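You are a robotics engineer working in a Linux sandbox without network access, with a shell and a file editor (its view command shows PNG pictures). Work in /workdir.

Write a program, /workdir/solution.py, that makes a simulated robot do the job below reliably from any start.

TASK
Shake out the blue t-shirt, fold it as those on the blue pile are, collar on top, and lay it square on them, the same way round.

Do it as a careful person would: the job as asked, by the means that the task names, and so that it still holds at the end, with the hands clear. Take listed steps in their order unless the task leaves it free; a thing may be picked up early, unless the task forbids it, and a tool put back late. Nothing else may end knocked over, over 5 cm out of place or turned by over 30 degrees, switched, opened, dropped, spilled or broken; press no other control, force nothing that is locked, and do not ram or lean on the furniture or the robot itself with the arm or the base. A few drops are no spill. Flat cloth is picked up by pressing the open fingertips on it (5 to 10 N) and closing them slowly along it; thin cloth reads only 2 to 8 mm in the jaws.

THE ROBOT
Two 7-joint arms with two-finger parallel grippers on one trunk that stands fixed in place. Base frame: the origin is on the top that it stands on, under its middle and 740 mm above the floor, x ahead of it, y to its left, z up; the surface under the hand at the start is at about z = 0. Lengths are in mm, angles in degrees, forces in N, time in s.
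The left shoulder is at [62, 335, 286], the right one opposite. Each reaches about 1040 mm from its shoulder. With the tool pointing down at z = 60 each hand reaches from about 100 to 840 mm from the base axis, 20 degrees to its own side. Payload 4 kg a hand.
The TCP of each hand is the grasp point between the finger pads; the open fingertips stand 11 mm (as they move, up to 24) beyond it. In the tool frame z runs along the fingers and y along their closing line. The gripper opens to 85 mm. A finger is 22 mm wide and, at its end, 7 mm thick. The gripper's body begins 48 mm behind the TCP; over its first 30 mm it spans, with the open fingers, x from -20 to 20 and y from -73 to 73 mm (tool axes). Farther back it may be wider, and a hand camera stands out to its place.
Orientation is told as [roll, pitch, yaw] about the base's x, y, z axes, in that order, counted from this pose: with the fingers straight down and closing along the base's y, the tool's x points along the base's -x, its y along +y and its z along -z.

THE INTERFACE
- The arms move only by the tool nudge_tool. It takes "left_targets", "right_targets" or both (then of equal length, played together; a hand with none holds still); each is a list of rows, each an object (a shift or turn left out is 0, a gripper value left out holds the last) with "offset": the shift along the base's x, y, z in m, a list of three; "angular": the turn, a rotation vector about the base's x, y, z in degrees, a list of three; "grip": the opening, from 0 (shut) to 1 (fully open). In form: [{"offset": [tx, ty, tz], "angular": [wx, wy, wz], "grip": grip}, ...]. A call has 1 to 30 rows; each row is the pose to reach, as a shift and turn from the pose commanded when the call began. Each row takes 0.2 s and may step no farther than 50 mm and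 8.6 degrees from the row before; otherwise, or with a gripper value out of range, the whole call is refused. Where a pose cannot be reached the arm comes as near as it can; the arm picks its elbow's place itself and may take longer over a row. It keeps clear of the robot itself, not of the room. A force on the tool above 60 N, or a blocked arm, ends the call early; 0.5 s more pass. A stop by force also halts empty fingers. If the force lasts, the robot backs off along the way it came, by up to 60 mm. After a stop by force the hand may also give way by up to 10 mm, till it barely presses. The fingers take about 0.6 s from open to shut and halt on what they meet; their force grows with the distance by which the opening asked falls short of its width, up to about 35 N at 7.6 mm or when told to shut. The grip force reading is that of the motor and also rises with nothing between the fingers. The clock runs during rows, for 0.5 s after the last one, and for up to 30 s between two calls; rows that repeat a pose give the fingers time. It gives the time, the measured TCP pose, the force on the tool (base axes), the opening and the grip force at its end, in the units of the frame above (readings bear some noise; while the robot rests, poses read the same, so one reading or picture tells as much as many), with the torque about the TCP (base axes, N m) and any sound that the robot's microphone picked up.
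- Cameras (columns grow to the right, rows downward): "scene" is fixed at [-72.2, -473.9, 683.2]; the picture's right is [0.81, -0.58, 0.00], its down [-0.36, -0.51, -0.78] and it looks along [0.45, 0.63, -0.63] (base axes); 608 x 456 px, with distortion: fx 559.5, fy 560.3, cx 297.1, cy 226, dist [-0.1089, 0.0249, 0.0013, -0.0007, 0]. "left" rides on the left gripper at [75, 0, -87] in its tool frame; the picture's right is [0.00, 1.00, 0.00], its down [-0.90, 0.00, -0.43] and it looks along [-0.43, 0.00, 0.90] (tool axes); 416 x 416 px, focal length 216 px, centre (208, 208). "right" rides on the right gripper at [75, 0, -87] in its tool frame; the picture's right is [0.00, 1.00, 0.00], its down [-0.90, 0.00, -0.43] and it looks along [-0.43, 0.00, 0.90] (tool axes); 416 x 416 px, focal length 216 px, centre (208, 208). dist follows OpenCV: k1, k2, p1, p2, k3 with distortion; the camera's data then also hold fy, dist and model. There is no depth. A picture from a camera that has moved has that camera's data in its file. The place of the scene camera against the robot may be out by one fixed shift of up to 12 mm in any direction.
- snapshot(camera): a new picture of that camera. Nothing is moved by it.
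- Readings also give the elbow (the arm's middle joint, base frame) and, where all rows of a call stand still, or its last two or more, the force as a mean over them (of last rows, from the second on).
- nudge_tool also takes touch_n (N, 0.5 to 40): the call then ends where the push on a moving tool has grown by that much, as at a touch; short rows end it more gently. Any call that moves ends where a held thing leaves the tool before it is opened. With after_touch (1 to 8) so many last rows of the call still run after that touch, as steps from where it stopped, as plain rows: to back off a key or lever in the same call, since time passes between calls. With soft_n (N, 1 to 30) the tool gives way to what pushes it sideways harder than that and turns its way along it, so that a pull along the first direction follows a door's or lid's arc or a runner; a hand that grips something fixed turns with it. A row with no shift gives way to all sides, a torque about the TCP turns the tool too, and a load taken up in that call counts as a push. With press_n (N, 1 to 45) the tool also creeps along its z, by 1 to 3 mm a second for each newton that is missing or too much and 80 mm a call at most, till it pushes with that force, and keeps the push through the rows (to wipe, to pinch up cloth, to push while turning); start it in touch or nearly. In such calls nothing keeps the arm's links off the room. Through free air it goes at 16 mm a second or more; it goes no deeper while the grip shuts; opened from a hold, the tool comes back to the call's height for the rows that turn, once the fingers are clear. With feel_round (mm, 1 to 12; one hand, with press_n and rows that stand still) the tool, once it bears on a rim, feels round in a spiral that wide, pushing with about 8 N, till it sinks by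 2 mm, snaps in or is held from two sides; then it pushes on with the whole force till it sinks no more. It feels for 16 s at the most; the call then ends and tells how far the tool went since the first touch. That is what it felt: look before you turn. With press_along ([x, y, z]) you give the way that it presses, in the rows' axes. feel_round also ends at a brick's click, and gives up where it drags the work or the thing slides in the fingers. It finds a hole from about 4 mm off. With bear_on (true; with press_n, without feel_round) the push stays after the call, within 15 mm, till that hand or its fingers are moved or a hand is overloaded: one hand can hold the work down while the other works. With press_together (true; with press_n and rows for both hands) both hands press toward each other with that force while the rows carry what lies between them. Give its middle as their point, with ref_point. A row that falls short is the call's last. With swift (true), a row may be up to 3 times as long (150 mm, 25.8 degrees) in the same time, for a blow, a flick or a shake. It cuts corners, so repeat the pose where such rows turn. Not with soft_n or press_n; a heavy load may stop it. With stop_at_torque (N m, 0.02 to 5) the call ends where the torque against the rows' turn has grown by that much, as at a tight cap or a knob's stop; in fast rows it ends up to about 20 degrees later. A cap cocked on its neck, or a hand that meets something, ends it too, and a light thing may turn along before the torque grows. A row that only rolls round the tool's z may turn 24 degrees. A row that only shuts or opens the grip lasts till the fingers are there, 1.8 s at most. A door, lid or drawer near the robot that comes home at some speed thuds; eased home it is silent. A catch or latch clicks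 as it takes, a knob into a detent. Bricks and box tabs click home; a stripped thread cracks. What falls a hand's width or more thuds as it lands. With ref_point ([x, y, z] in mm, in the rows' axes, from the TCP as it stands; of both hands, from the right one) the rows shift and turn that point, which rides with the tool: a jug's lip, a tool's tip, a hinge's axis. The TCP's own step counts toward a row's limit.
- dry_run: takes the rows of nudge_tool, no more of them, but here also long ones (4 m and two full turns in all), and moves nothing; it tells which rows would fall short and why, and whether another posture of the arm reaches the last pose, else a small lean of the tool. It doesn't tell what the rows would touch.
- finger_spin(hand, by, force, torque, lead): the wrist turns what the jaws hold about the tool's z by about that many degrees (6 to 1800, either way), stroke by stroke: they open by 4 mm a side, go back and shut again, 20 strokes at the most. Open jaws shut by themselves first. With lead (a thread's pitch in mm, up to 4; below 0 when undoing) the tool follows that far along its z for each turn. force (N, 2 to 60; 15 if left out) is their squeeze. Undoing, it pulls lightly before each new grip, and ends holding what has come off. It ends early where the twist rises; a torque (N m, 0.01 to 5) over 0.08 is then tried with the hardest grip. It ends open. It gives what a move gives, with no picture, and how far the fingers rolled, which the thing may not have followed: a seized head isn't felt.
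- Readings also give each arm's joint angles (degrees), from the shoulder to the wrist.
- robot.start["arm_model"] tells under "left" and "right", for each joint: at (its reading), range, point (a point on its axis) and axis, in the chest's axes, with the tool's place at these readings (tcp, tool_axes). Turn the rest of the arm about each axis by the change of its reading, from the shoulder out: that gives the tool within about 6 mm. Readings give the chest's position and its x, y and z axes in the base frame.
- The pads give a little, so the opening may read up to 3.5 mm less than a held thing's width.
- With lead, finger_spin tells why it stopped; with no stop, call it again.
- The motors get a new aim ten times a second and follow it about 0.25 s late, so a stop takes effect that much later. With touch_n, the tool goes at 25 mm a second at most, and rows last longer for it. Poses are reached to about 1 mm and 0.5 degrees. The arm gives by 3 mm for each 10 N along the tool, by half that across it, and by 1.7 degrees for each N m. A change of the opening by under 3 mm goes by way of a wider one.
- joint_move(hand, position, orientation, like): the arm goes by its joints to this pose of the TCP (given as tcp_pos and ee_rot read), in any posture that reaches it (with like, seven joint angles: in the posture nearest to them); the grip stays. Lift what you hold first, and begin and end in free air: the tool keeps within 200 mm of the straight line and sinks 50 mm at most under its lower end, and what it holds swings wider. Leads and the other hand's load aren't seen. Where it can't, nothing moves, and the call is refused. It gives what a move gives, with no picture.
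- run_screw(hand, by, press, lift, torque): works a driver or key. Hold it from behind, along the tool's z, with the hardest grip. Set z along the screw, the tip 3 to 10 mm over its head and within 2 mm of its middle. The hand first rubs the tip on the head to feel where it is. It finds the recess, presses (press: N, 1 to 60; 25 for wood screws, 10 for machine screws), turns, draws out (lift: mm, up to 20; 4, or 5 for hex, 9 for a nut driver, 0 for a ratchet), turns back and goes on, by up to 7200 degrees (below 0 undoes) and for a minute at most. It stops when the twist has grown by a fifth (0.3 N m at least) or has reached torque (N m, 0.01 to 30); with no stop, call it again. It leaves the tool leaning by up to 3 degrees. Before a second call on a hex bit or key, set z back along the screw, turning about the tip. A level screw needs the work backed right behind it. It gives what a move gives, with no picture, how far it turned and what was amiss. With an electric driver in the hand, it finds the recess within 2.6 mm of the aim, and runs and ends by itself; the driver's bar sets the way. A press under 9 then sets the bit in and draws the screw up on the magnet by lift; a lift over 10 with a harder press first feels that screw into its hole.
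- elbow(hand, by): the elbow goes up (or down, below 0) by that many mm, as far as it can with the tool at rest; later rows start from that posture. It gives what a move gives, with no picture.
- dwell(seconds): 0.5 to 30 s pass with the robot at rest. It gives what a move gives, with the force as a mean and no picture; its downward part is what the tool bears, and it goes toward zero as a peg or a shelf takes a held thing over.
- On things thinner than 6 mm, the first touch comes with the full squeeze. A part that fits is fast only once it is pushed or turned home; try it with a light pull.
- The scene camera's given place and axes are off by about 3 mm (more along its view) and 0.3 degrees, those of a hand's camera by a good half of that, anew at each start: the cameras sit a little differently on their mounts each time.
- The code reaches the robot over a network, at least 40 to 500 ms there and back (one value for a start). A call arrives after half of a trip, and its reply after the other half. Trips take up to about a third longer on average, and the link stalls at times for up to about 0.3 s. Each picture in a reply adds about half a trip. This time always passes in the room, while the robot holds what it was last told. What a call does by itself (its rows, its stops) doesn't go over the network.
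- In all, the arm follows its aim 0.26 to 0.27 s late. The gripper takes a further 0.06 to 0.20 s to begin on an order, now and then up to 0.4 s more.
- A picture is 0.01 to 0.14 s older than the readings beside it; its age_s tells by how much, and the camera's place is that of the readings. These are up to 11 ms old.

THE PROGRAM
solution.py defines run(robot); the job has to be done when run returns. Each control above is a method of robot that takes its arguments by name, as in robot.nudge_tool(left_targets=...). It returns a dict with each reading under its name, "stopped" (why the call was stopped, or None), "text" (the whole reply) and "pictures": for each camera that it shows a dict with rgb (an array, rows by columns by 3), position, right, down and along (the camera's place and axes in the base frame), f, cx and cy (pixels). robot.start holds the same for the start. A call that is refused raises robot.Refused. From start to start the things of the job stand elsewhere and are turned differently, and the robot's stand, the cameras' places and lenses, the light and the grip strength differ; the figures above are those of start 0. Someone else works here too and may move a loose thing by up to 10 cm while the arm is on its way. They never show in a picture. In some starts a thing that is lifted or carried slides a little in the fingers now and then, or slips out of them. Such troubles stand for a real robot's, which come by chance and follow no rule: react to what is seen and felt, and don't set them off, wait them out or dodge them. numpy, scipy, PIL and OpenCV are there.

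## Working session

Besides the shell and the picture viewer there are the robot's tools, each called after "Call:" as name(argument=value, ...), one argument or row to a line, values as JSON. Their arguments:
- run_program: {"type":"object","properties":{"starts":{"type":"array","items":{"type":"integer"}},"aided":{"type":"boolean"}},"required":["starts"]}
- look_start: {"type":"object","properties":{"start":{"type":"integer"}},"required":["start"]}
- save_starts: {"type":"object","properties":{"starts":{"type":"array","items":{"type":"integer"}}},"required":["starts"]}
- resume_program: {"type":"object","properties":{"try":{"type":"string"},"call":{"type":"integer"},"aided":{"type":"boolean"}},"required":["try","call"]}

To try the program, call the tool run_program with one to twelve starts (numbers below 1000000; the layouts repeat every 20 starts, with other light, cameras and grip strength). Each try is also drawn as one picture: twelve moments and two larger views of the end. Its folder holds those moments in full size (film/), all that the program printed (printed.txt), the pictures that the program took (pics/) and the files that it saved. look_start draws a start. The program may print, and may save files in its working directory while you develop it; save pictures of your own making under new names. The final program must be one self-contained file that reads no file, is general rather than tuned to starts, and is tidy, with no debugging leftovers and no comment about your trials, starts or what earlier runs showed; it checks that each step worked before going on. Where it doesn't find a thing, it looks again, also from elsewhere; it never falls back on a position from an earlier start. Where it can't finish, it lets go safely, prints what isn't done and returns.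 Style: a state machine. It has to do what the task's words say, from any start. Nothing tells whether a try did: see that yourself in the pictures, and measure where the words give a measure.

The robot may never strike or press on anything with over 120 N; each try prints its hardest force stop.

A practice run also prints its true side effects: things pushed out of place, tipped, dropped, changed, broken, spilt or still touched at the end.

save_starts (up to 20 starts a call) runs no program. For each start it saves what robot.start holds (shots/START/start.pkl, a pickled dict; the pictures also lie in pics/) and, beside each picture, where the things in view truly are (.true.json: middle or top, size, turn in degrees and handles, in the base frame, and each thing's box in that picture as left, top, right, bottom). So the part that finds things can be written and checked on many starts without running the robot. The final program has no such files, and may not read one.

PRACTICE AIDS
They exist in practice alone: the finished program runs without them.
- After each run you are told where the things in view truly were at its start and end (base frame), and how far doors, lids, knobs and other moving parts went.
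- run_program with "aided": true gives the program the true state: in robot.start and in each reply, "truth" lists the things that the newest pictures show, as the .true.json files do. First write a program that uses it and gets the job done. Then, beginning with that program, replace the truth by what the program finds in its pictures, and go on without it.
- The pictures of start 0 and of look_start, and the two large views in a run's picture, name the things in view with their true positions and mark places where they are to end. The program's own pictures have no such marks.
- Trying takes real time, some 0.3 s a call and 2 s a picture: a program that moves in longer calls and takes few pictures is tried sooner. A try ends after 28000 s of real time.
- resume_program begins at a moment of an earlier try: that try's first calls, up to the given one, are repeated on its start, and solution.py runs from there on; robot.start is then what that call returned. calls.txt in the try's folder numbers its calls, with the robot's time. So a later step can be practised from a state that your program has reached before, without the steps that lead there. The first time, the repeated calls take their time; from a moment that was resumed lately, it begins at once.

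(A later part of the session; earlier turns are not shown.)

View /tmp/a.jpg

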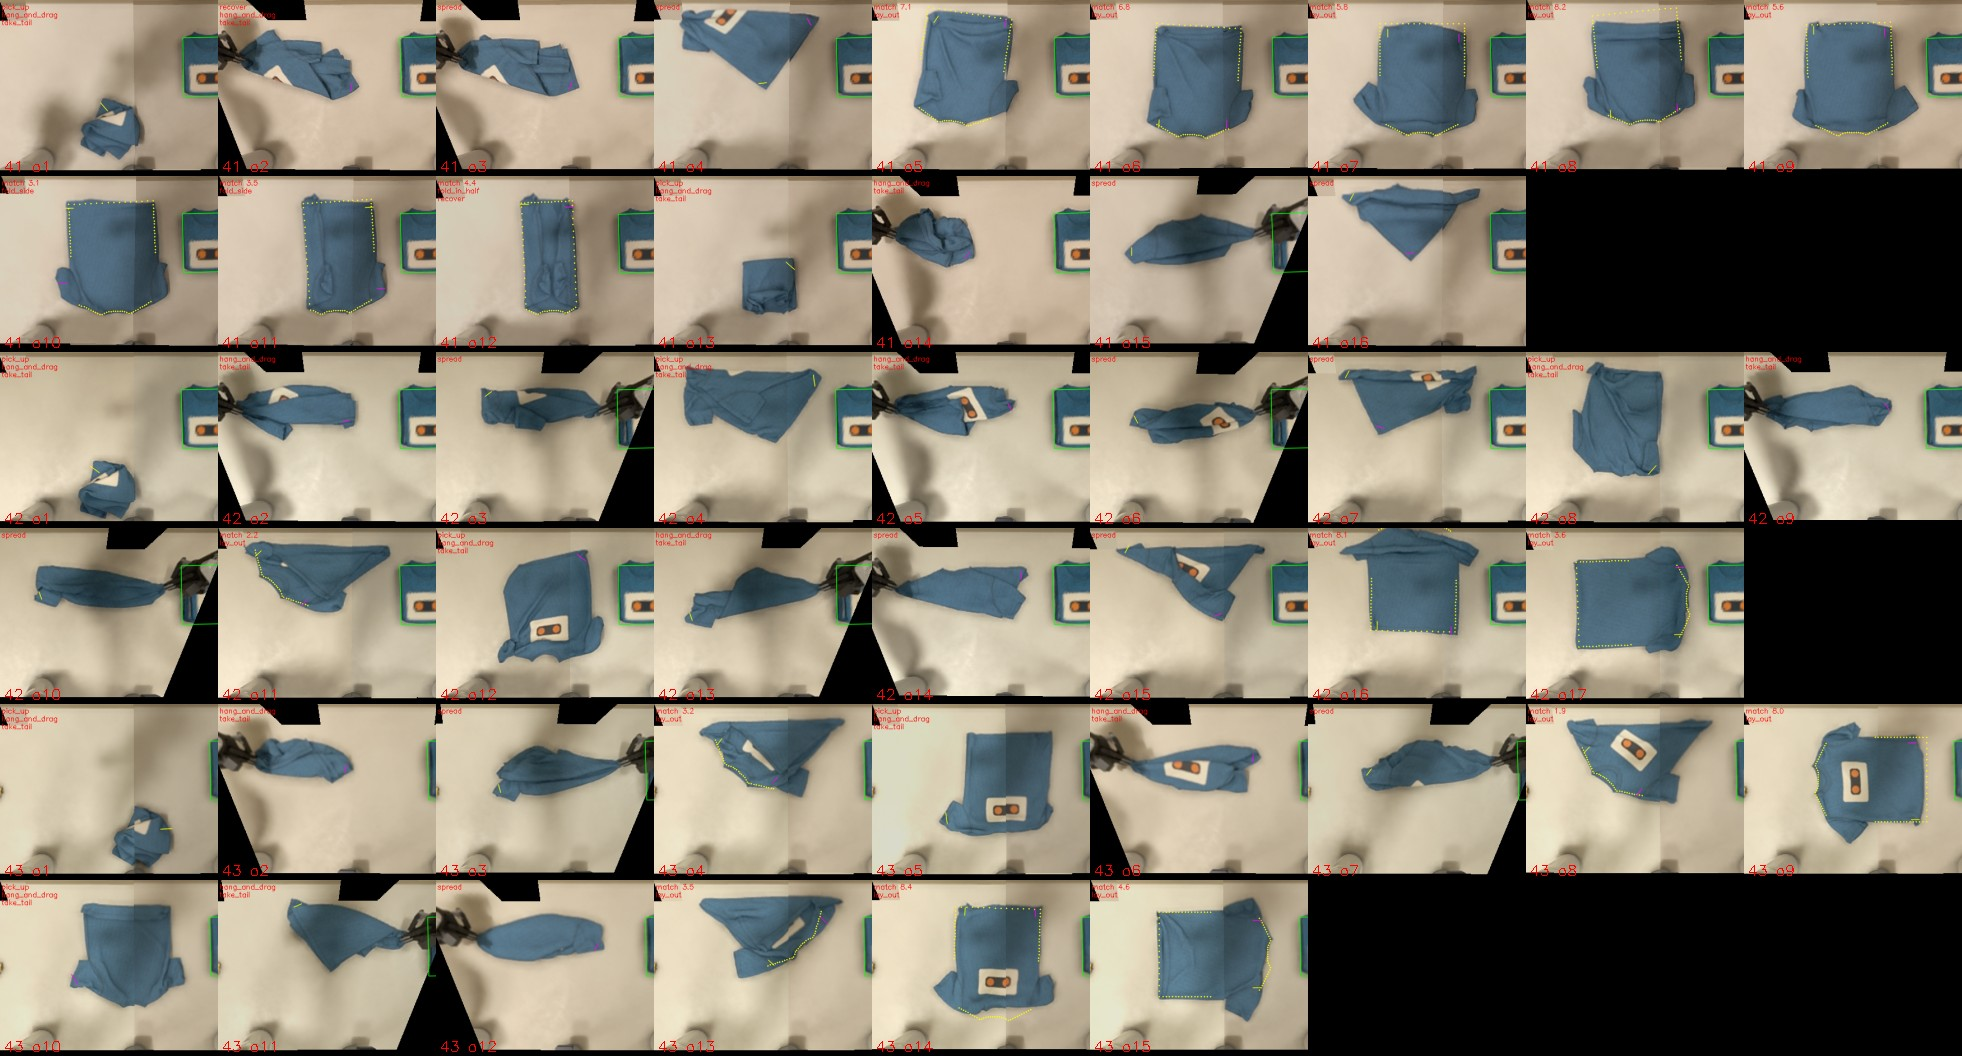

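View /tmp/b.jpg

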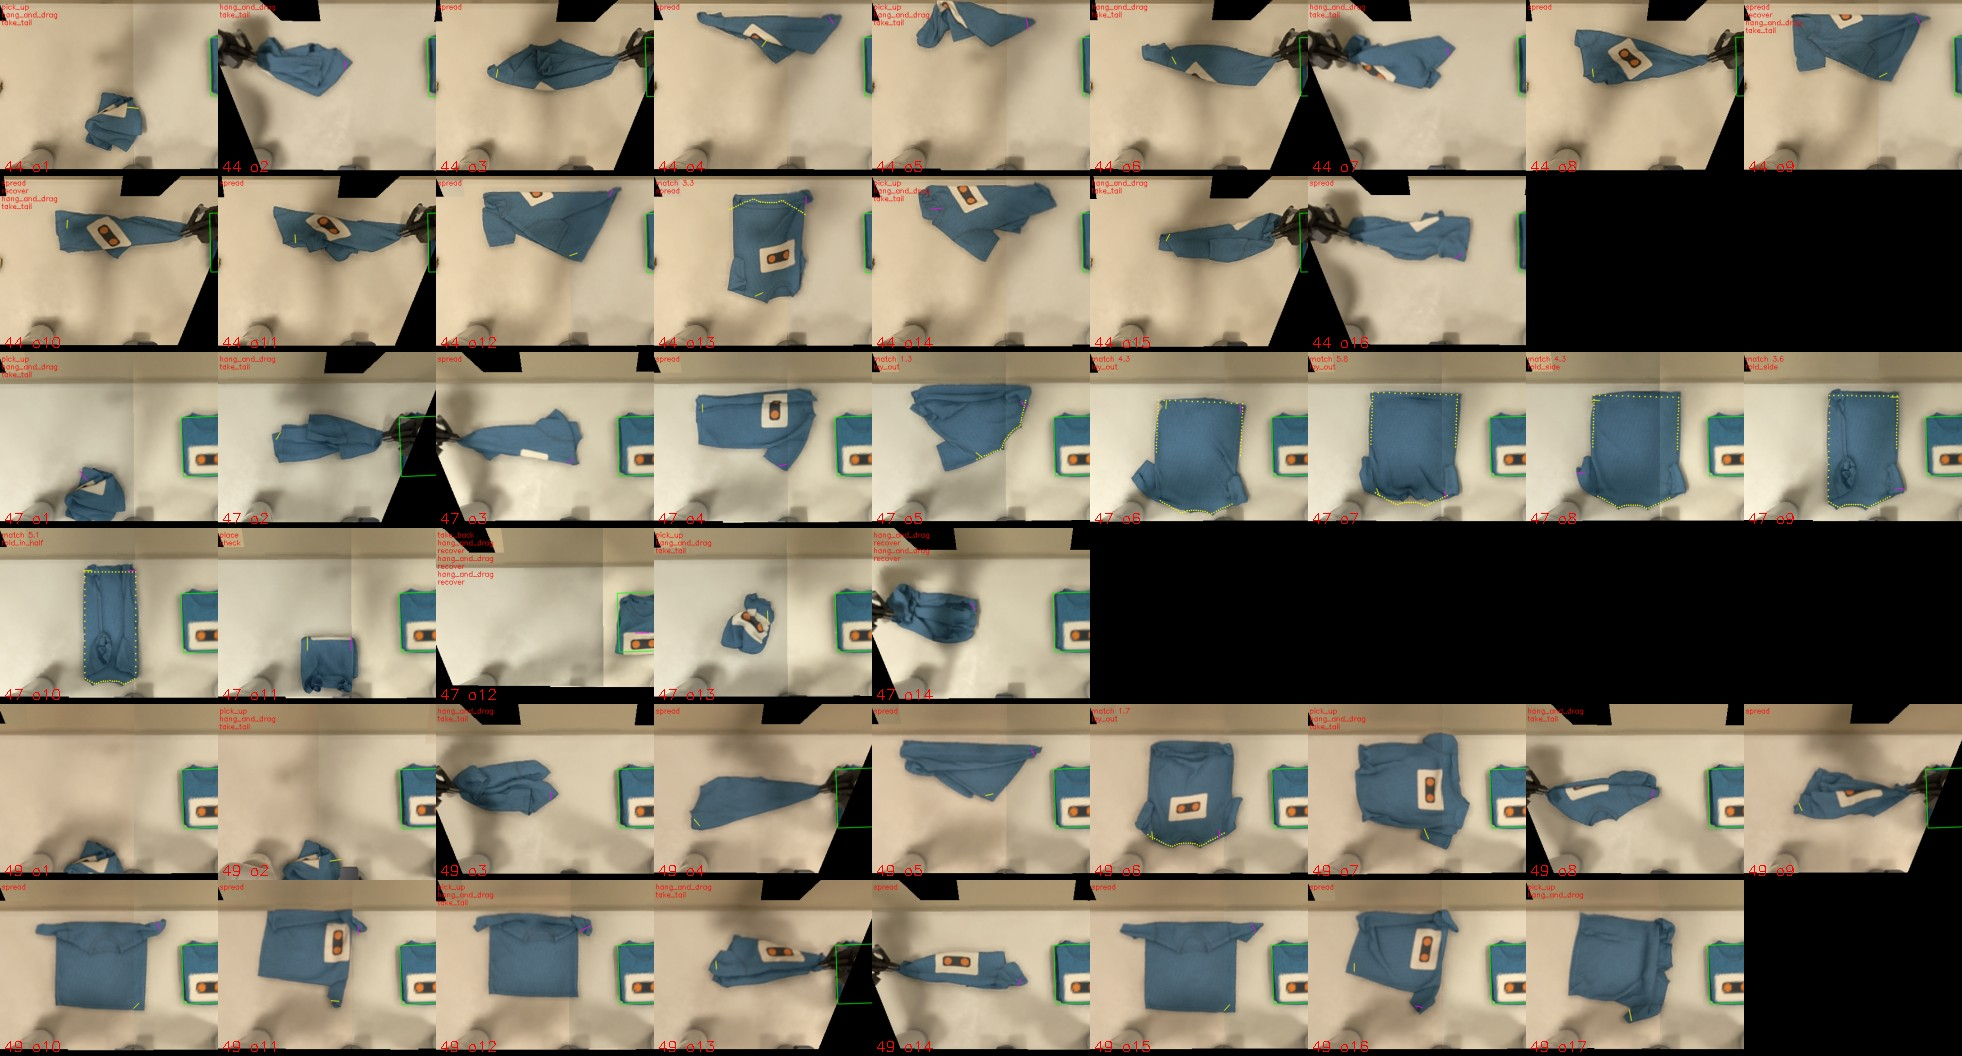

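```bash
cd /workdir && python dev/big.py /tmp/a.jpg 4 010_start41:5 010_start41:6 010_start41:7 010_start41:8 010_start41:9 010_start41:10 010_start43:5 010_start43:9 010_start43:10 010_start43:14 010_start43:15 010_start42:17 010_start47:6 010_start47:7 010_start47:8 010_start49:7; grep -A11 "== lay_out" runs/010_start41/log.txt | grep -E "^[0-9]+ \[lay|==.lay" | sed -E 's/ q [-0-9 ]+//g; s/ c=[0-9.]+//; s/\[lay_out\] //' | cut -c1-150 | head -27;  grep -A20 "== lay_out" runs/009_start28/log.txt | grep -E "^[0-9]+ \[lay|==.lay" | sed -E 's/ q [-0-9 ]+//g; s/ c=[0-9.]+//; s/\[lay_out\] //' | cut -c1-150 | tail -9
```

```text
== lay_out hem 90
46 nudge18 t=130.8 w=20 | L 566 244 31 r 0 -21 56 F 0 -1 2 o=31.0| R 558 1 34 r -0 7 -98 F 0 -0 0 o=29.9
47 nudge11P t=133.6 w=41 | L 552 246 31 r -0 -21 56 F 2 -2 6 o=3.8| R 546 4 28 r 0 7 -99 F 2 1 6 o=5.3
48 nudge13 t=136.8 w=48 | L 415 205 445 r 6 -8 59 F -1 -1 0 o=2.2| R 414 -33 447 r -1 10 -96 F -0 -0 0 o=4.7
49 nudge3T t=138.5 w=26 | L 416 222 450 r 5 -8 59 F -0 -2 -1 o=2.2| R 414 -51 450 r -1 4 -96 F -1 2 -1 o=4.7STOP stopped in row 3 (left hand): the for
50 nudge2 t=140.3 w=23 | L 414 218 452 r -0 -0 59 F -1 -0 1 o=2.2| R 417 -44 450 r 0 -0 -96 F -1 1 -1 o=4.7
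51 nudge5S t=142.5 w=33 | L 410 216 446 r -0 -0 59 F -1 0 -1 o=2.2| R 418 -42 447 r 0 -0 -96 F -0 0 -0 o=4.7
52 nudge29 t=149.8 w=92 | L 523 217 35 r 0 0 59 F -0 -1 2 o=2.2| R 522 -44 35 r -0 0 -96 F 0 0 0 o=4.7
53 nudge11 t=153.4 w=33 | L 520 218 163 r 0 0 59 F -1 -0 -1 o=29.6| R 518 -46 165 r -0 0 -96 F -1 -1 0 o=30.5
== lay_out shoulders 90
57 nudge17 t=162.9 w=18 | L 197 224 32 r -0 -21 86 F -0 0 1 o=29.5| R 192 -17 30 r 0 14 -94 F -0 0 -0 o=29.8
58 nudge11P t=165.8 w=32 | L 211 222 28 r 0 -21 86 F -1 1 4 o=2.2| R 207 -18 28 r 0 14 -94 F -1 1 6 o=2.5
59 nudge14 t=169.8 w=50 | L 417 201 414 r -0 0 87 F 0 -0 -0 o=2.2| R 418 -30 412 r -1 10 -93 F 0 0 0 o=2.5
60 nudge2T t=172.0 w=24 | L 414 224 415 r 0 -0 87 F 0 -2 -0 o=2.2| R 416 -48 413 r 0 -0 -94 F 0 1 0 o=2.5
61 nudge1 t=172.8 w=10 | L 416 219 414 r 0 -0 87 F -1 -1 -0 o=2.2| R 416 -43 415 r 0 -0 -93 F -0 0 -1 o=2.5
62 nudge5S t=174.8 w=23 | L 416 221 413 r -0 -0 87 F -1 -1 -1 o=2.2| R 417 -46 415 r 0 0 -93 F -0 1 -1 o=2.5
63 nudge25 t=180.6 w=71 | L 211 216 34 r 20 1 87 F -0 0 0 o=2.2| R 201 -44 35 r -0 0 -94 F -0 0 0 o=2.5
64 nudge11 t=183.6 w=23 | L 210 216 159 r 20 2 87 F -0 -1 0 o=29.6| R 202 -45 164 r 0 0 -94 F 0 -0 -0 o=29.4
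== lay_out hem 90
68 nudge16 t=192.2 w=9 | L 518 196 31 r 0 0 90 F 1 -0 -0 o=30.4| R 501 -58 33 r -0 -0 -90 F 0 -0 1 o=30.4
69 nudge11P t=195.0 w=42 | L 504 196 29 r -0 0 90 F 2 1 6 o=4.1| R 488 -58 28 r 0 0 -90 F 1 -1 6 o=4.6
70 nudge13 t=198.2 w=49 | L 412 208 448 r 0 -0 94 F -0 0 -0 o=4.1| R 412 -35 447 r -0 -0 -86 F 0 0 -1 o=4.6
71 nudge3T t=200.2 w=25 | L 416 233 449 r 0 0 94 F -1 -2 -1 o=4.1| R 416 -57 449 r -0 0 -86 F -0 2 -0 o=4.6STOP stopped in row 3 (left hand): the forc
72 nudge1 t=201.0 w=9 | L 416 226 451 r 0 -0 94 F -0 -0 -0 o=4.1| R 416 -53 452 r -0 0 -86 F -0 1 0 o=4.6
73 nudge5S t=203.2 w=26 | L 419 227 455 r 0 -0 94 F -1 -1 -0 o=4.1| R 420 -49 453 r 0 -0 -86 F 0 -0 -1 o=4.6
74 nudge29 t=209.7 w=79 | L 523 229 35 r -0 -0 94 F 1 -2 0 o=4.1| R 525 -49 34 r 0 -0 -86 F 0 1 0 o=4.6
75 nudge11 t=212.7 w=30 | L 520 227 165 r -0 0 94 F 0 -0 0 o=30.4| R 522 -50 166 r 0 -0 -86 F -0 -1 -0 o=30.5
== lay_out
51 nudge17 t=137.8 w=5 | L 537 118 33 r 0 0 85 F 0 -1 0 o=29.4| R 526 -129 32 r -0 7 -95 F 0 0 -0 o=30.5
52 nudge9P t=140.3 w=20 | L 523 120 26 r 0 0 85 F 2 0 5 o=6.9| R 513 -127 28 r 0 7 -95 F 1 -1 5 o=5.0
54 nudge13 t=144.1 w=26 | L 416 157 449 r 0 0 88 F -0 -1 0 o=6.9| R 412 -80 448 r -0 10 -93 F -1 0 1 o=3.9
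55 nudge3T t=146.5 w=15 | L 415 188 451 r 0 -0 88 F 0 -2 -0 o=6.9| R 417 -111 450 r -0 1 -92 F 0 2 0 o=3.9STOP stopped in row 3 (left hand): the force
56 nudge1 t=147.4 w=5 | L 416 183 450 r -0 0 88 F 1 -1 -1 o=6.9| R 416 -105 450 r 0 -0 -93 F -1 1 -1 o=3.9
59 nudge5S t=150.1 w=16 | L 413 183 452 r -0 0 88 F 0 -1 -0 o=6.9| R 415 -103 451 r 0 -0 -92 F 0 0 0 o=3.9
61 nudge30 t=157.2 w=48 | L 524 181 34 r 0 0 88 F 0 -0 1 o=6.9| R 524 -103 34 r -0 -0 -92 F -0 0 1 o=3.9
65 nudge11 t=161.3 w=14 | L 524 182 165 r 0 0 88 F 0 -1 -0 o=30.3| R 524 -104 164 r 0 -0 -93 F 0 -1 1 o=30.2
```

View /tmp/a.jpg

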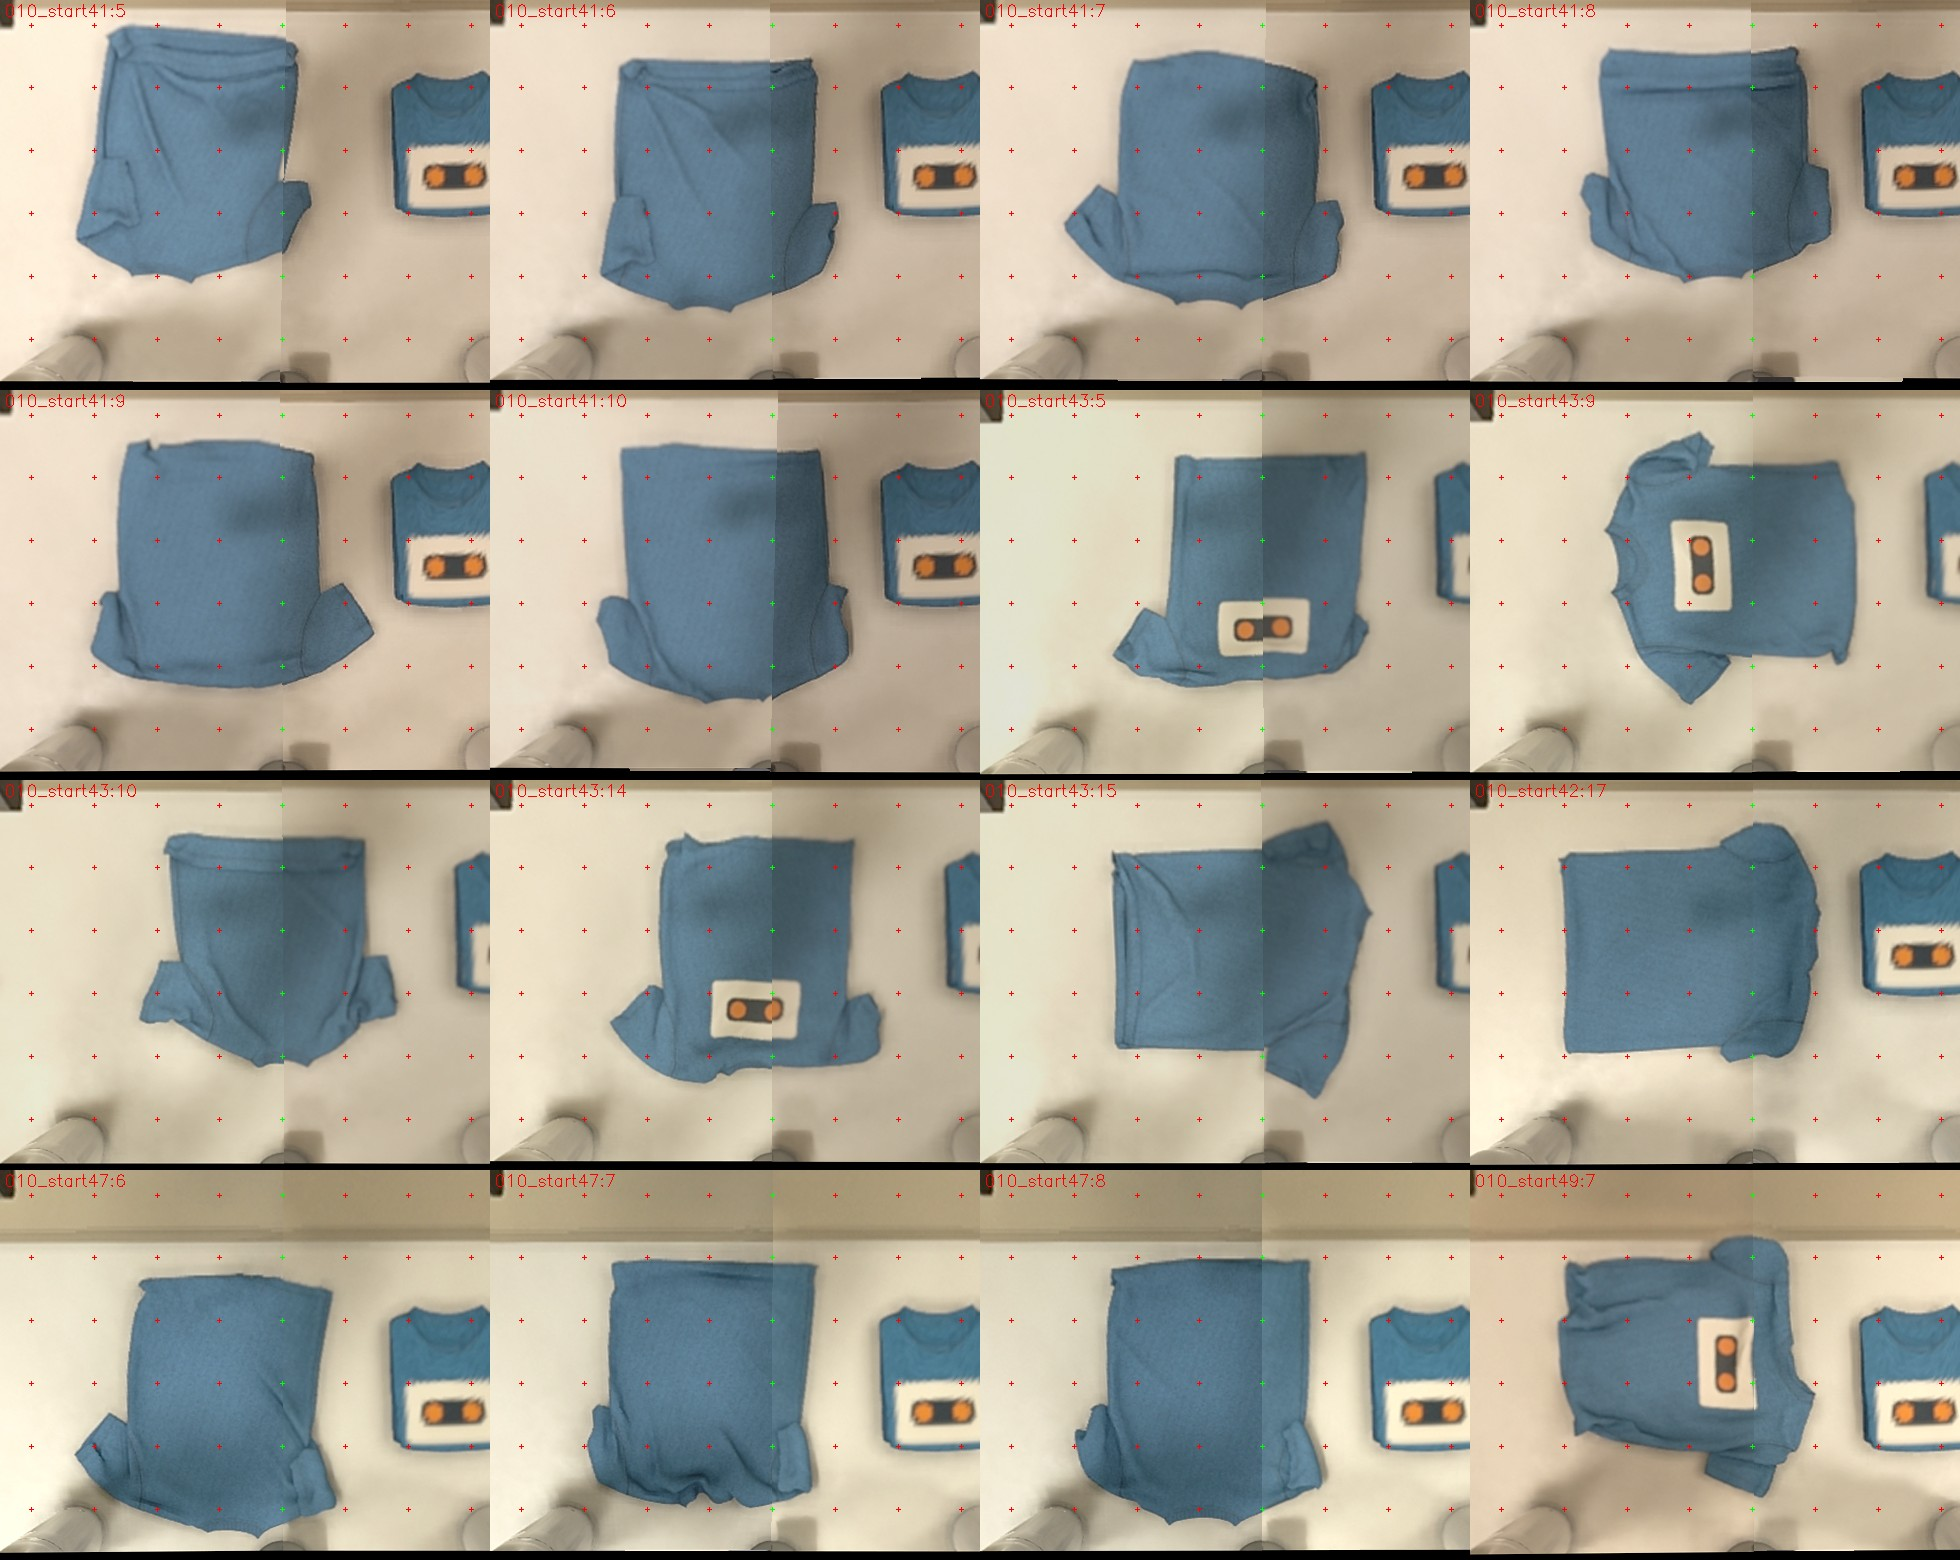

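```bash
cd /workdir && python dev/big.py /tmp/a.jpg 4 010_start42:4 010_start42:8 010_start42:11 010_start42:12 010_start44:3 010_start44:4 010_start44:12 010_start44:13 010_start41:11 010_start41:12 010_start41:13 010_start49:6 010_start47:9 010_start47:10 010_start47:11 010_start47:12; for s in 41 47; do grep -E "^[0-9]+ \[(fold_in|place|check|take_back)|^PINCH|!!" runs/010_start$s/log.txt | grep -B1 -A1 -E "fold_in|place|check|take_back" | sed -E 's/ c=[0-9.]+//; s/ w=[0-9]+//' | cut -c1-235 | head -19; done
```

```text
PINCH cost 10.2 {'left': [538.0, 164.0, 8.0, -7.0, 10.0, 2.0], 'right': [528.0, 2.0, 8.0, -14.0, -11.0, -178.0]}
123 [fold_in_half] nudge23 t=321.8 | L 509 172 183 r -9 -6 3 F 0 0 -1 o=31.6 q -20 35 -55 100 31 51 133 | R 498 -23 179 r -4 14 -158 F 0 1 0 o=32.4 q 30 28 -6 97 3 40 -14
124 [fold_in_half] nudge6 t=323.9 | L 536 169 33 r -10 -6 3 F -0 0 0 o=31.6 q -12 50 -40 104 45 32 124 | R 523 -3 33 r -10 14 -179 F 0 1 1 o=32.4 q 34 44 -0 101 -2 17 -30
125 [fold_in_half] nudge11P t=326.7 | L 537 155 29 r -10 -7 3 F -1 1 6 o=5.5 q -9 50 -39 104 46 30 123 | R 524 12 34 r -11 14 -179 F 0 -1 5 o=4.4 q 36 45 0 99 -2 18 -32
127 [fold_in_half] nudge25 t=333.0 | L 162 128 71 r 10 -50 -2 F -1 0 1 o=2.7 q 95 52 -32 137 62 69 -10 | R 191 -0 66 r -9 20 -179 F -0 1 1 o=2.6 q 110 31 34 138 25 3 -104
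   !! left hand out of reach, approached as far as the arm can: row 24 (row 24: the arm would meet the other arm; short by 11.0 mm and 0.0 degrees)
PINCH cost 23.4 {'left': [487.0, 166.0, 8.0, -21.0, 10.0, -0.0], 'right': [487.0, 8.0, 8.0, -21.0, -10.0, -0.0]}
99 [fold_in_half] nudge13 t=245.6 | L 482 170 33 r -10 -21 2 F 0 -0 -0 o=32.5 q -136 -43 -140 128 74 -30 85 | R 484 4 33 r 10 -21 -2 F -1 0 0 o=32.6 q 41 42 -1 111 58 8 82
100 [fold_in_half] nudge11P t=248.5 | L 482 154 30 r -11 -21 2 F -0 2 6 o=5.3 q -134 -44 -141 127 73 -29 83 | R 485 19 30 r 11 -21 -2 F -0 -2 6 o=6.5 q 42 43 -1 110 57 9 81
102 [fold_in_half] nudge25 t=254.5 | L 85 145 43 r 12 -40 -5 F -1 1 1 o=5.3 q -7 -85 -94 135 128 -61 -50 | R 108 21 45 r 10 20 2 F -1 0 -0 o=5.6 q 28 48 -50 126 35 22 81
106 [fold_in_half] nudge10 t=257.9 | L 59 138 173 r 12 -39 -5 F -0 -0 -1 o=29.4 q -2 -72 -75 127 150 -73 -54 | R 122 13 182 r 10 20 2 F 0 1 0 o=30.5 q 9 37 -75 118 20 46 88
107 [fold_in_half] nudge9 t=260.9 | L 295 176 479 r 0 -0 0 F 1 0 -0 o=85.0 q -43 -5 -67 76 175 -106 -25 | R 296 -173 480 r -0 0 0 F -1 -0 -0 o=85.4 q -36 25 -111 76 25 112 113
110 [fold_in_half] nudge3 t=262.5 | L 240 249 423 r 0 -0 -0 F -0 -0 -0 o=85.0 q -37 -22 -34 97 168 -100 3 | R 296 -173 480 r -0 0 0 F 0 -0 0 o=85.4 q -36 25 -111 76 25 112 113
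111 [fold_in_half] nudge3 t=263.8 | L 240 249 423 r 0 -0 0 F -0 -0 0 o=85.0 q -37 -22 -34 97 168 -100 3 | R 238 -249 422 r -0 -0 0 F 0 -0 0 o=85.4 q -58 35 -136 98 25 108 104
112 [fold_in_half] joint0 t=270.4 | L 240 249 423 r 0 -0 0 F 1 0 -0 o=85.0 q -37 -22 -34 97 168 -100 3 | R 240 -250 423 r -0 0 -0 F -0 0 0 o=85.4 q 16 -16 -5 98 -1 98 159
PINCH cost 26.8 {'left': [226.0, 160.0, 16.0, 7.0, -0.0, 90.0], 'right': [226.0, 4.0, 16.0, 7.0, -28.0, -90.0]}
113 [place] nudge17 t=275.4 | L 229 164 41 r 7 -0 90 F -0 -0 1 o=48.0 q -94 -57 -99 138 113 -66 -48 | R 230 -8 40 r -8 28 -91 F 1 -0 -0 o=48.5 q 5 50 -51 138 -50 -14 102
114 [place] nudge11P t=278.2 | L 207 164 33 r 7 0 90 F 2 -1 6 o=9.0 q -92 -57 -100 142 110 -64 -46 | R 206 -6 31 r -7 28 -92 F 2 2 7 o=7.0 q 6 56 -56 142 -46 -24 96
116 [place] nudge26 t=286.0 | L 424 -172 277 r 1 20 92 F 1 0 -1 o=8.0 q -102 -55 -96 67 105 -96 -104 | R 430 -345 278 r 0 20 -88 F -1 1 -0 o=6.1 q 109 -50 79 101 33 80 59
118 [place] nudge17 t=292.2 | L 223 -183 89 r -20 11 90 F 0 1 -0 o=8.0 q -74 -45 -138 101 158 -29 -152 | R 240 -350 88 r -10 20 -90 F 0 0 2 o=6.1 q 98 -62 93 140 49 58 49
121 [place] nudge10 t=295.6 | L 209 -176 226 r -20 11 90 F 0 0 0 o=30.3 q -59 -39 -115 93 154 -52 -146 | R 246 -364 224 r -10 20 -90 F 0 -0 -1 o=29.6 q 87 -52 70 126 26 79 59
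122 [check] nudge14 t=299.0 | L 313 56 476 r -1 -0 -0 F -0 0 1 o=85.1 q -90 -18 -110 64 162 -108 -26 | R 314 -294 478 r -0 0 0 F -1 0 0 o=85.3 q 114 -32 52 82 27 116 126
125 [check] nudge5 t=302.2 | L 241 254 424 r -1 -0 -0 F 0 1 -0 o=85.1 q -34 -21 -31 98 168 -100 3 | R 314 -295 478 r -0 0 -0 F -1 -0 1 o=85.3 q 114 -32 52 82 27 116 126
126 [check] nudge3 t=303.5 | L 241 254 424 r -0 -0 -0 F -0 -0 1 o=85.1 q -35 -21 -32 97 168 -100 3 | R 241 -251 423 r -1 -0 -0 F -1 0 0 o=85.3 q 103 -29 38 99 19 104 116
127 [check] joint0 t=308.1 | L 241 254 424 r -0 -0 -0 F 0 -0 -0 o=85.1 q -35 -21 -32 97 168 -100 3 | R 240 -250 423 r 0 0 -0 F 0 1 -0 o=85.3 q 17 -16 -4 98 -1 98 159
```

View /tmp/a.jpg

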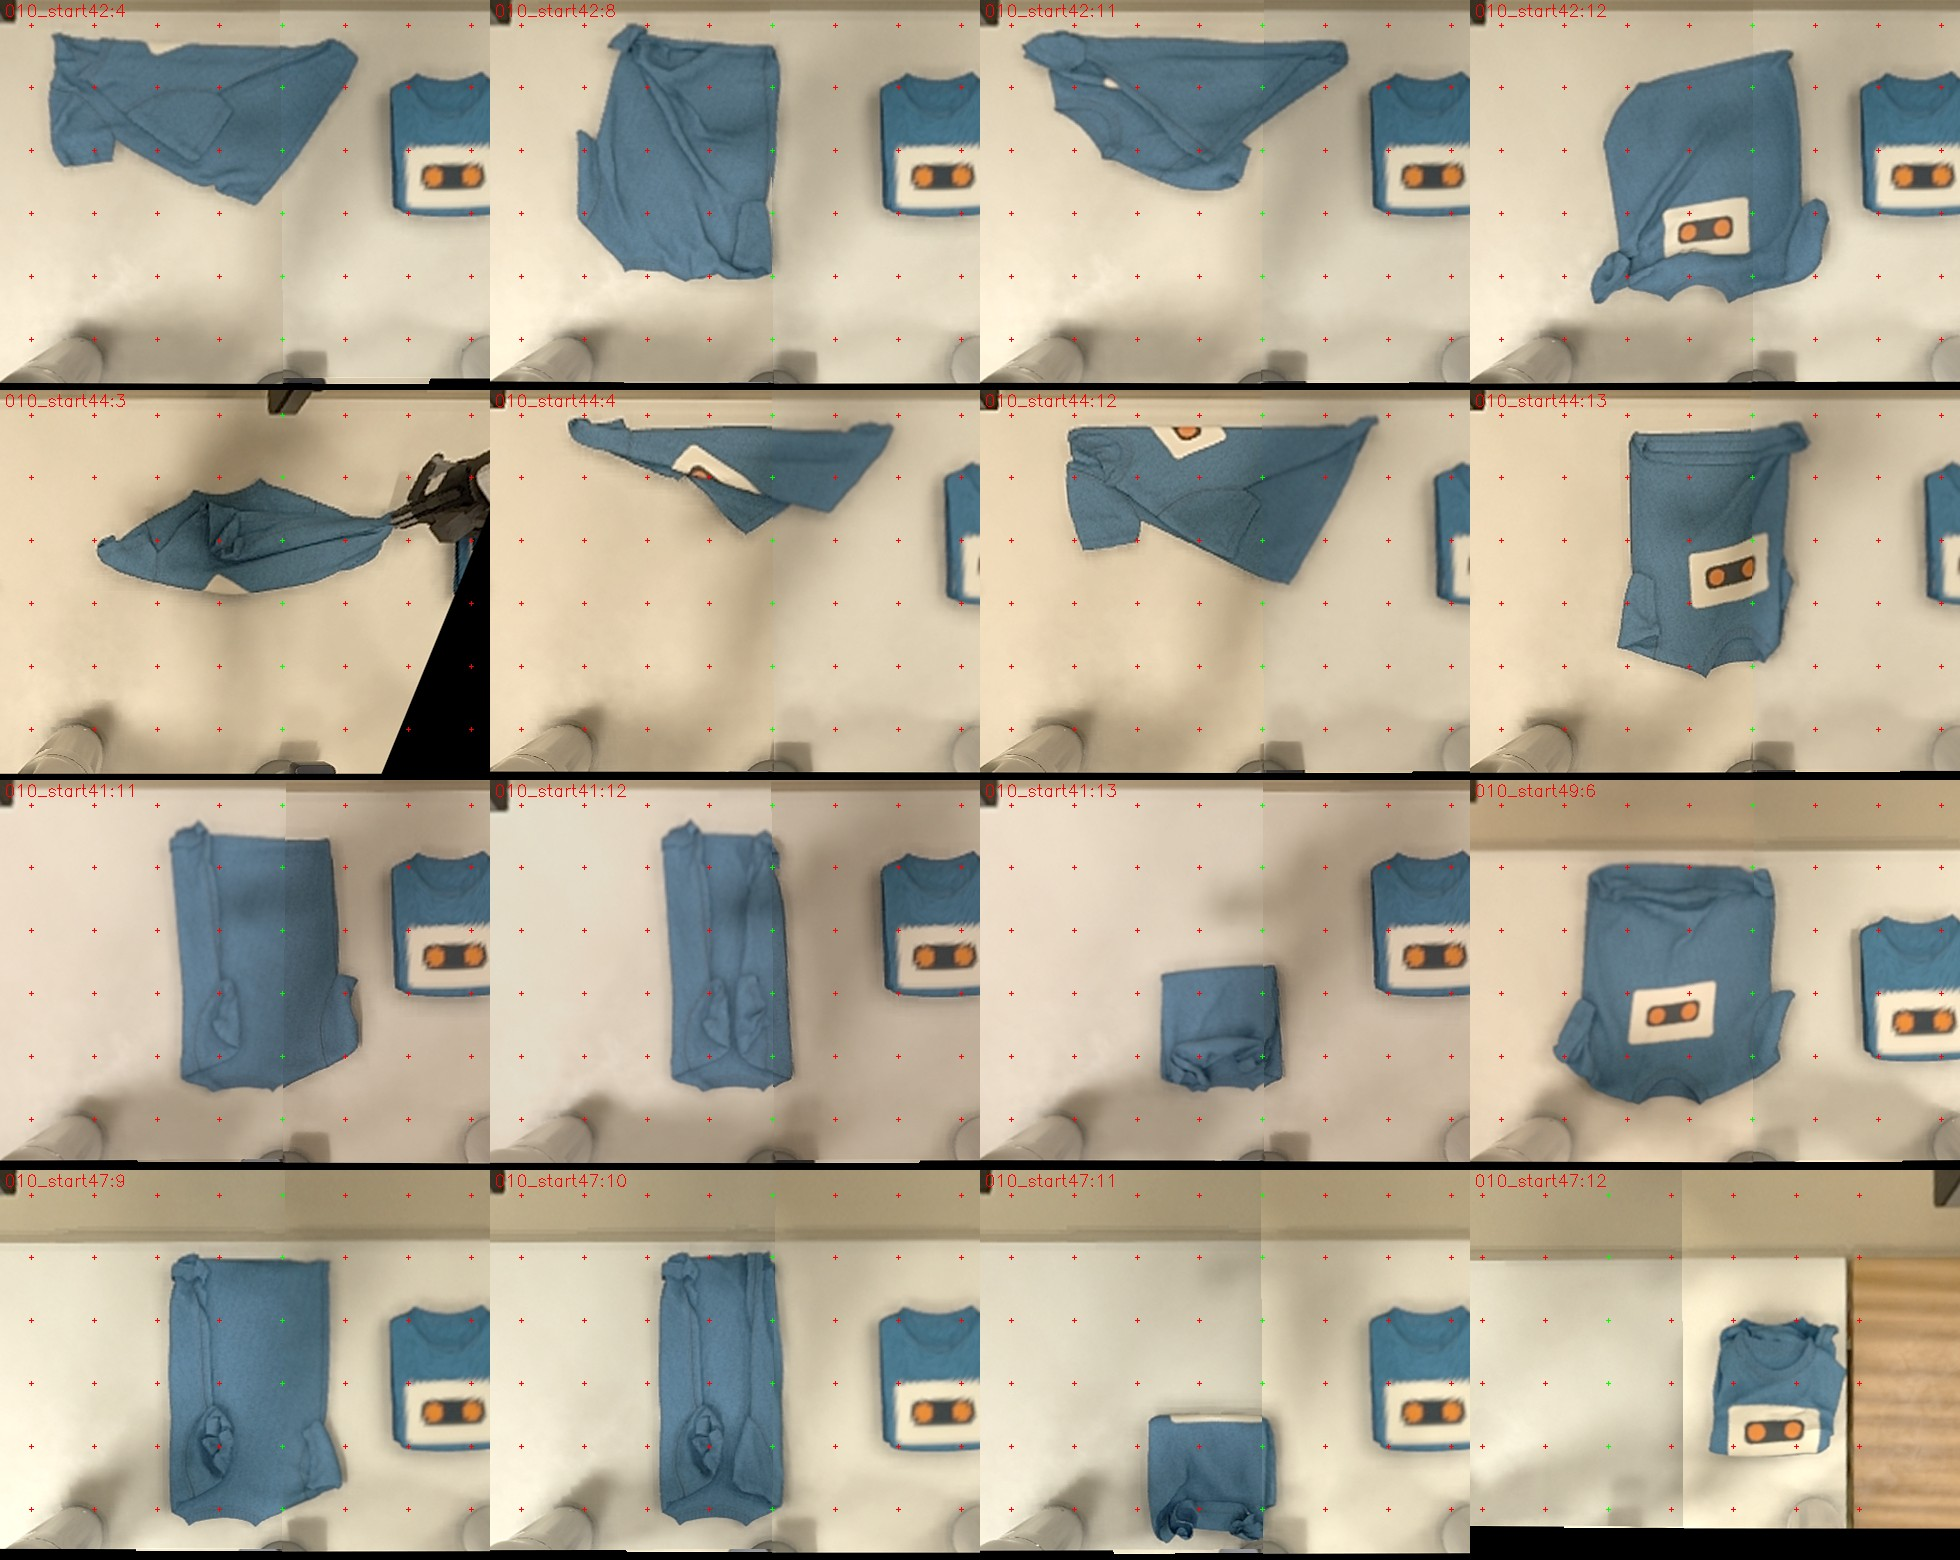

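```bash
cd /workdir && cat > dev/q.sh <<'EOF'
#!/bin/bash
# q.sh run_start from to
awk -v a=$2 -v b=$3 '$1+0>=a && $1+0<=b && /^[0-9]+ \[/ {print} /REFUSED/ && n>=a && n<=b {print} /^[0-9]+ \[/ {n=$1}' runs/$1/log.txt | sed -E 's/ t=[0-9.]+ w=[0-9]+ c=[0-9.]+//; s/ F [-0-9 ]+ o=/ o/g; s/nudge//; s/-0 /0 /g; s/\[(.{6})[a-z_]*\]/\1/' | cut -c1-175
EOF
chmod +x dev/q.sh; dev/q.sh 010_start47 41 98 | awk 'NR%1==0' | grep -vE " (11P|5S|[123]T|1|2) \|"; dev/q.sh 010_start47 128 134; cat dev/kin.py
```

```text
42 lay_ou 24 | L 268 97 32 r 0 7 140 o30.1 q 44 31 -6 138 47 6 -56 | R 451 -60 33 r 0 -7 -39 o29.5 q 36 43 -5 102 17 36 88
44 lay_ou 13 | L 317 211 411 r 0 10 92 o2.0 q -23 -7 -31 94 -13 91 80 | R 315 -24 412 r 0 0 -89 o4.4 q 43 12 -9 74 2 94 39
48 lay_ou 26 | L 146 212 30 r 20 -20 88 o2.0 q 27 43 -30 135 25 37 10 | R 144 -43 33 r -10 10 -90 o4.4 q 41 35 -25 139 8 5 22
49 lay_ou 11 | L 146 213 161 r 20 -19 88 o30.5 q 13 21 -45 129 9 63 24 | R 144 -44 162 r -10 10 -90 o29.4 q 19 14 -47 130 -5 36 30
50 survey 14 | L 295 173 478 r 0 0 0 o84.7 q -9 -2 -40 77 -2 105 149 | R 295 -174 480 r 0 0 0 o85.2 q 0 -2 -31 77 -1 105 149
53 lay_ou 17 | L 452 207 32 r 0 0 88 o29.5 q 5 40 -18 112 23 32 54 | R 436 -58 33 r 0 0 -92 o30.5 q 26 43 -15 102 16 36 37
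55 lay_ou 13 | L 314 217 447 r 0 0 91 o4.4 q -8 -4 -28 84 -2 99 68 | R 313 -39 447 r 0 0 -89 o3.2 q 30 12 -26 68 5 101 37
59 lay_ou 27 | L 454 237 35 r -10 0 91 o4.4 q 10 35 -8 124 31 14 44 | R 457 -55 35 r 10 0 -89 o2.7 q 35 41 -6 107 23 26 32
60 lay_ou 11 | L 454 235 165 r -10 0 91 o30.1 q -4 19 -24 116 18 38 57 | R 456 -56 164 r 10 0 -89 o29.9 q 30 28 -12 101 17 46 39
61 survey 14 | L 296 177 478 r 0 0 0 o84.9 q -9 -3 -38 77 -2 105 150 | R 294 -174 479 r 0 0 0 o85.5 q 7 -3 -24 77 -1 105 148
64 lay_ou 20 | L 143 216 29 r 0 -28 113 o30.6 q 41 42 -25 137 30 37 -27 | R 131 -18 31 r 0 14 -67 o30.9 q 54 34 -18 140 12 -2 34
66 lay_ou 13 | L 320 201 412 r 5 -13 114 o2.1 q -3 9 -40 81 8 106 29 | R 316 -28 412 r 4 9 -65 o4.1 q 25 7 -22 81 -5 85 68
70 lay_ou 25 | L 148 211 29 r 10 -27 113 o2.1 q 26 44 -31 135 26 38 -16 | R 140 -39 35 r 0 0 -65 o4.1 q 65 32 -12 133 22 17 19
71 lay_ou 11 | L 145 211 159 r 10 -26 113 o29.8 q 13 22 -46 129 9 64 -2 | R 137 -40 165 r 0 0 -65 o30.3 q 52 13 -26 124 7 44 32
72 survey 17 | L 296 175 478 r 0 0 0 o85.0 q -15 -2 -44 77 -2 105 150 | R 296 -172 477 r 0 0 0 o85.0 q 28 -3 -5 78 0 105 147
75 fold_s 30 | L 464 228 70 r 0 -7 -1 o30.7 q -5 35 -28 117 36 30 132 | R 213 282 66 r 0 14 -2 o29.3 q 65 61 -11 54 -4 70 109
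79 fold_s 14 | L 459 130 36 r 31 -9 -4 o4.6 q 38 50 -11 96 43 60 104 | R 202 88 36 r 30 1 -1 o3.5 q 44 41 -23 134 1 -19 119
83 fold_s 10 | L 451 109 171 r 30 -9 -4 o29.8 q 38 38 -16 89 36 77 114 | R 202 69 173 r 30 1 -2 o30.3 q 23 19 -45 129 3 10 112
84 fold_s 10 | L 296 174 476 r 0 0 0 o85.1 q 14 -3 -18 78 -1 104 148 | R 294 -174 477 r 0 0 0 o85.6 q -16 -3 -45 77 -2 105 151
87 fold_s 14 | L 467 -59 30 r 0 -21 -1 o30.0 q 48 47 -6 97 44 30 91 | R 152 -82 31 r 0 0 -1 o30.3 q 50 33 -25 139 51 17 58
90 fold_s 11 | L 472 39 36 r -30 -19 4 o3.0 q 30 42 7 127 48 -30 105 | R 157 60 40 r -20 10 -2 o4.3 q 52 55 -37 90 25 67 83
94 fold_s 10 | L 457 60 167 r -30 -19 5 o30.0 q 12 21 -12 125 104 -14 49 | R 162 73 177 r -20 10 -2 o29.8 q 50 45 -42 81 19 85 86
95 fold_s 10 | L 297 174 480 r 0 0 0 o85.3 q -44 -5 -68 76 175 -106 -25 | R 293 -175 478 r 0 0 0 o85.4 q -6 -3 -36 77 -2 105 150
98 fold_s 3 | L 239 250 424 r 0 0 0 o85.3 q -38 -22 -34 97 168 -101 4 | R 293 -174 478 r 0 0 0 o85.4 q -6 -3 -36 77 -2 105 149
REFUSED joint_move it found no way there; nothing moved
128 take_b 11 | L 388 486 356 r 0 0 50 o50.4 q -150 -23 -96 88 157 -90 4 | R 265 -256 95 r 0 7 0 o50.1 q 16 17 -1 138 -3 32 166
129 take_b 11P | L 388 486 356 r 0 0 50 o50.4 q -150 -23 -96 88 157 -90 4 | R 265 -263 76 r 0 7 0 o2.8 q 14 20 -2 140 -3 26 168
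130 take_b 8 | L 389 486 356 r 0 0 50 o50.4 q -150 -23 -96 88 157 -90 4 | R 262 -263 425 r 0 0 0 o2.8 q 11 -13 -5 96 -1 97 164
131 hang_a 18 | L 388 486 356 r 0 0 50 o50.4 q -150 -23 -96 88 157 -90 4 | R 300 122 505 r 12 -4 -28 o2.3 q 52 25 -29 41 19 105 82
132 recove 1 | L 389 486 356 r 0 0 50 o50.4 q -150 -23 -96 88 157 -90 4 | R 300 122 506 r 12 -4 -28 o2.3 q 52 25 -29 41 19 105 82
133 recove 1 | L 389 486 355 r 0 0 50 o45.0 q -151 -22 -98 88 158 -89 3 | R 300 122 506 r 12 -4 -28 o2.3 q 52 25 -29 41 19 105 82
134 recove 1 | L 390 486 355 r 0 0 50 o45.0 q -151 -22 -98 88 158 -89 3 | R 300 122 506 r 12 -4 -28 o2.3 q 52 25 -29 41 19 105 82
import pickle,numpy as np
from scipy.spatial.transform import Rotation as Rot
M=pickle.load(open('/workdir/shots/0/start.pkl','rb'))['arm_model']
HOME=np.diag([-1.,1,-1]); CH=np.array([0,0,285.8])
def rot(r=0,p=0,y=0): return Rot.from_euler('xyz',[r,p,y],degrees=True)
def rod(a,t):
    K=np.array([[0,-a[2],a[1]],[a[2],0,-a[0]],[-a[1],a[0],0]]); return np.eye(3)+np.sin(t)*K+(1-np.cos(t))*K@K
def fk(h,q):
    m=M[h]; R=np.eye(3); t=np.zeros(3); P=[];A=[]
    for i in range(7):
        p=R@m['point'][i]+t; a=R@m['axis'][i]; a/=np.linalg.norm(a); P.append(p+CH);A.append(a)
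        D=rod(a,np.radians(q[i]-m['at'][i])); R=D@R; t=D@(t-p)+p
    return R@m['tcp']+t+CH, R@np.array(m['tool_axes']).T, np.array(P),np.array(A)
def ik(h,p,r,q0=None,it=80,pref=0.03):
    m=M[h]; q=np.array(m['at'] if q0 is None else q0,float); lo,hi=np.array(m['range']).T
    Rt=r.as_matrix()@HOME
    for _ in range(it):
        x,R,P,A=fk(h,q)
        e=np.r_[(p-x)/300,Rot.from_matrix(Rt@R.T).as_rotvec()]
        J=np.vstack([np.cross(A,x-P).T/300,A.T])
        n=np.linalg.norm(e); e=e*min(1,.3/max(n,1e-9))
        w=np.ones(7)
        for k in range(3):
            Jw=J*w; Ji=Jw.T@np.linalg.inv(Jw@Jw.T+1e-4*np.eye(6))
            u=(q-(lo+hi)/2)/((hi-lo)/2)
            g=-pref*u**7*w
            dq=np.degrees(w*(Ji@e+(np.eye(7)-Ji@Jw)@g))
            b=((q+dq>hi)|(q+dq<lo))&(w>0)
            if not b.any(): break
            w[b]=0
        q=np.clip(q+dq,lo,hi)
        if n<2e-3 and _>15: break
    return q,n,P
def pointing(z,cam):
    """rotation with tool z along z and camera side toward cam"""
    z=np.array(z,float); z/=np.linalg.norm(z); x=np.array(cam,float); x-=z*(x@z); x/=np.linalg.norm(x)
    return Rot.from_matrix(np.c_[x,np.cross(z,x),z]@HOME)
def path(h,poses,q=None,n=6):
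    q=np.array(M[h]['at'] if q is None else q); out=[]
    for p,r in poses:
        x,R,_,_=fk(h,q); r0=Rot.from_matrix(R@HOME); d=(r*r0.inv()).as_rotvec(); worst=0
        for k in range(1,n+1):
            q,e,P=ik(h,x+(np.array(p)-x)*k/n,Rot.from_rotvec(d*k/n)*r0,q,40); worst=max(worst,e)
        out.append((q,worst,P))
    return out
```

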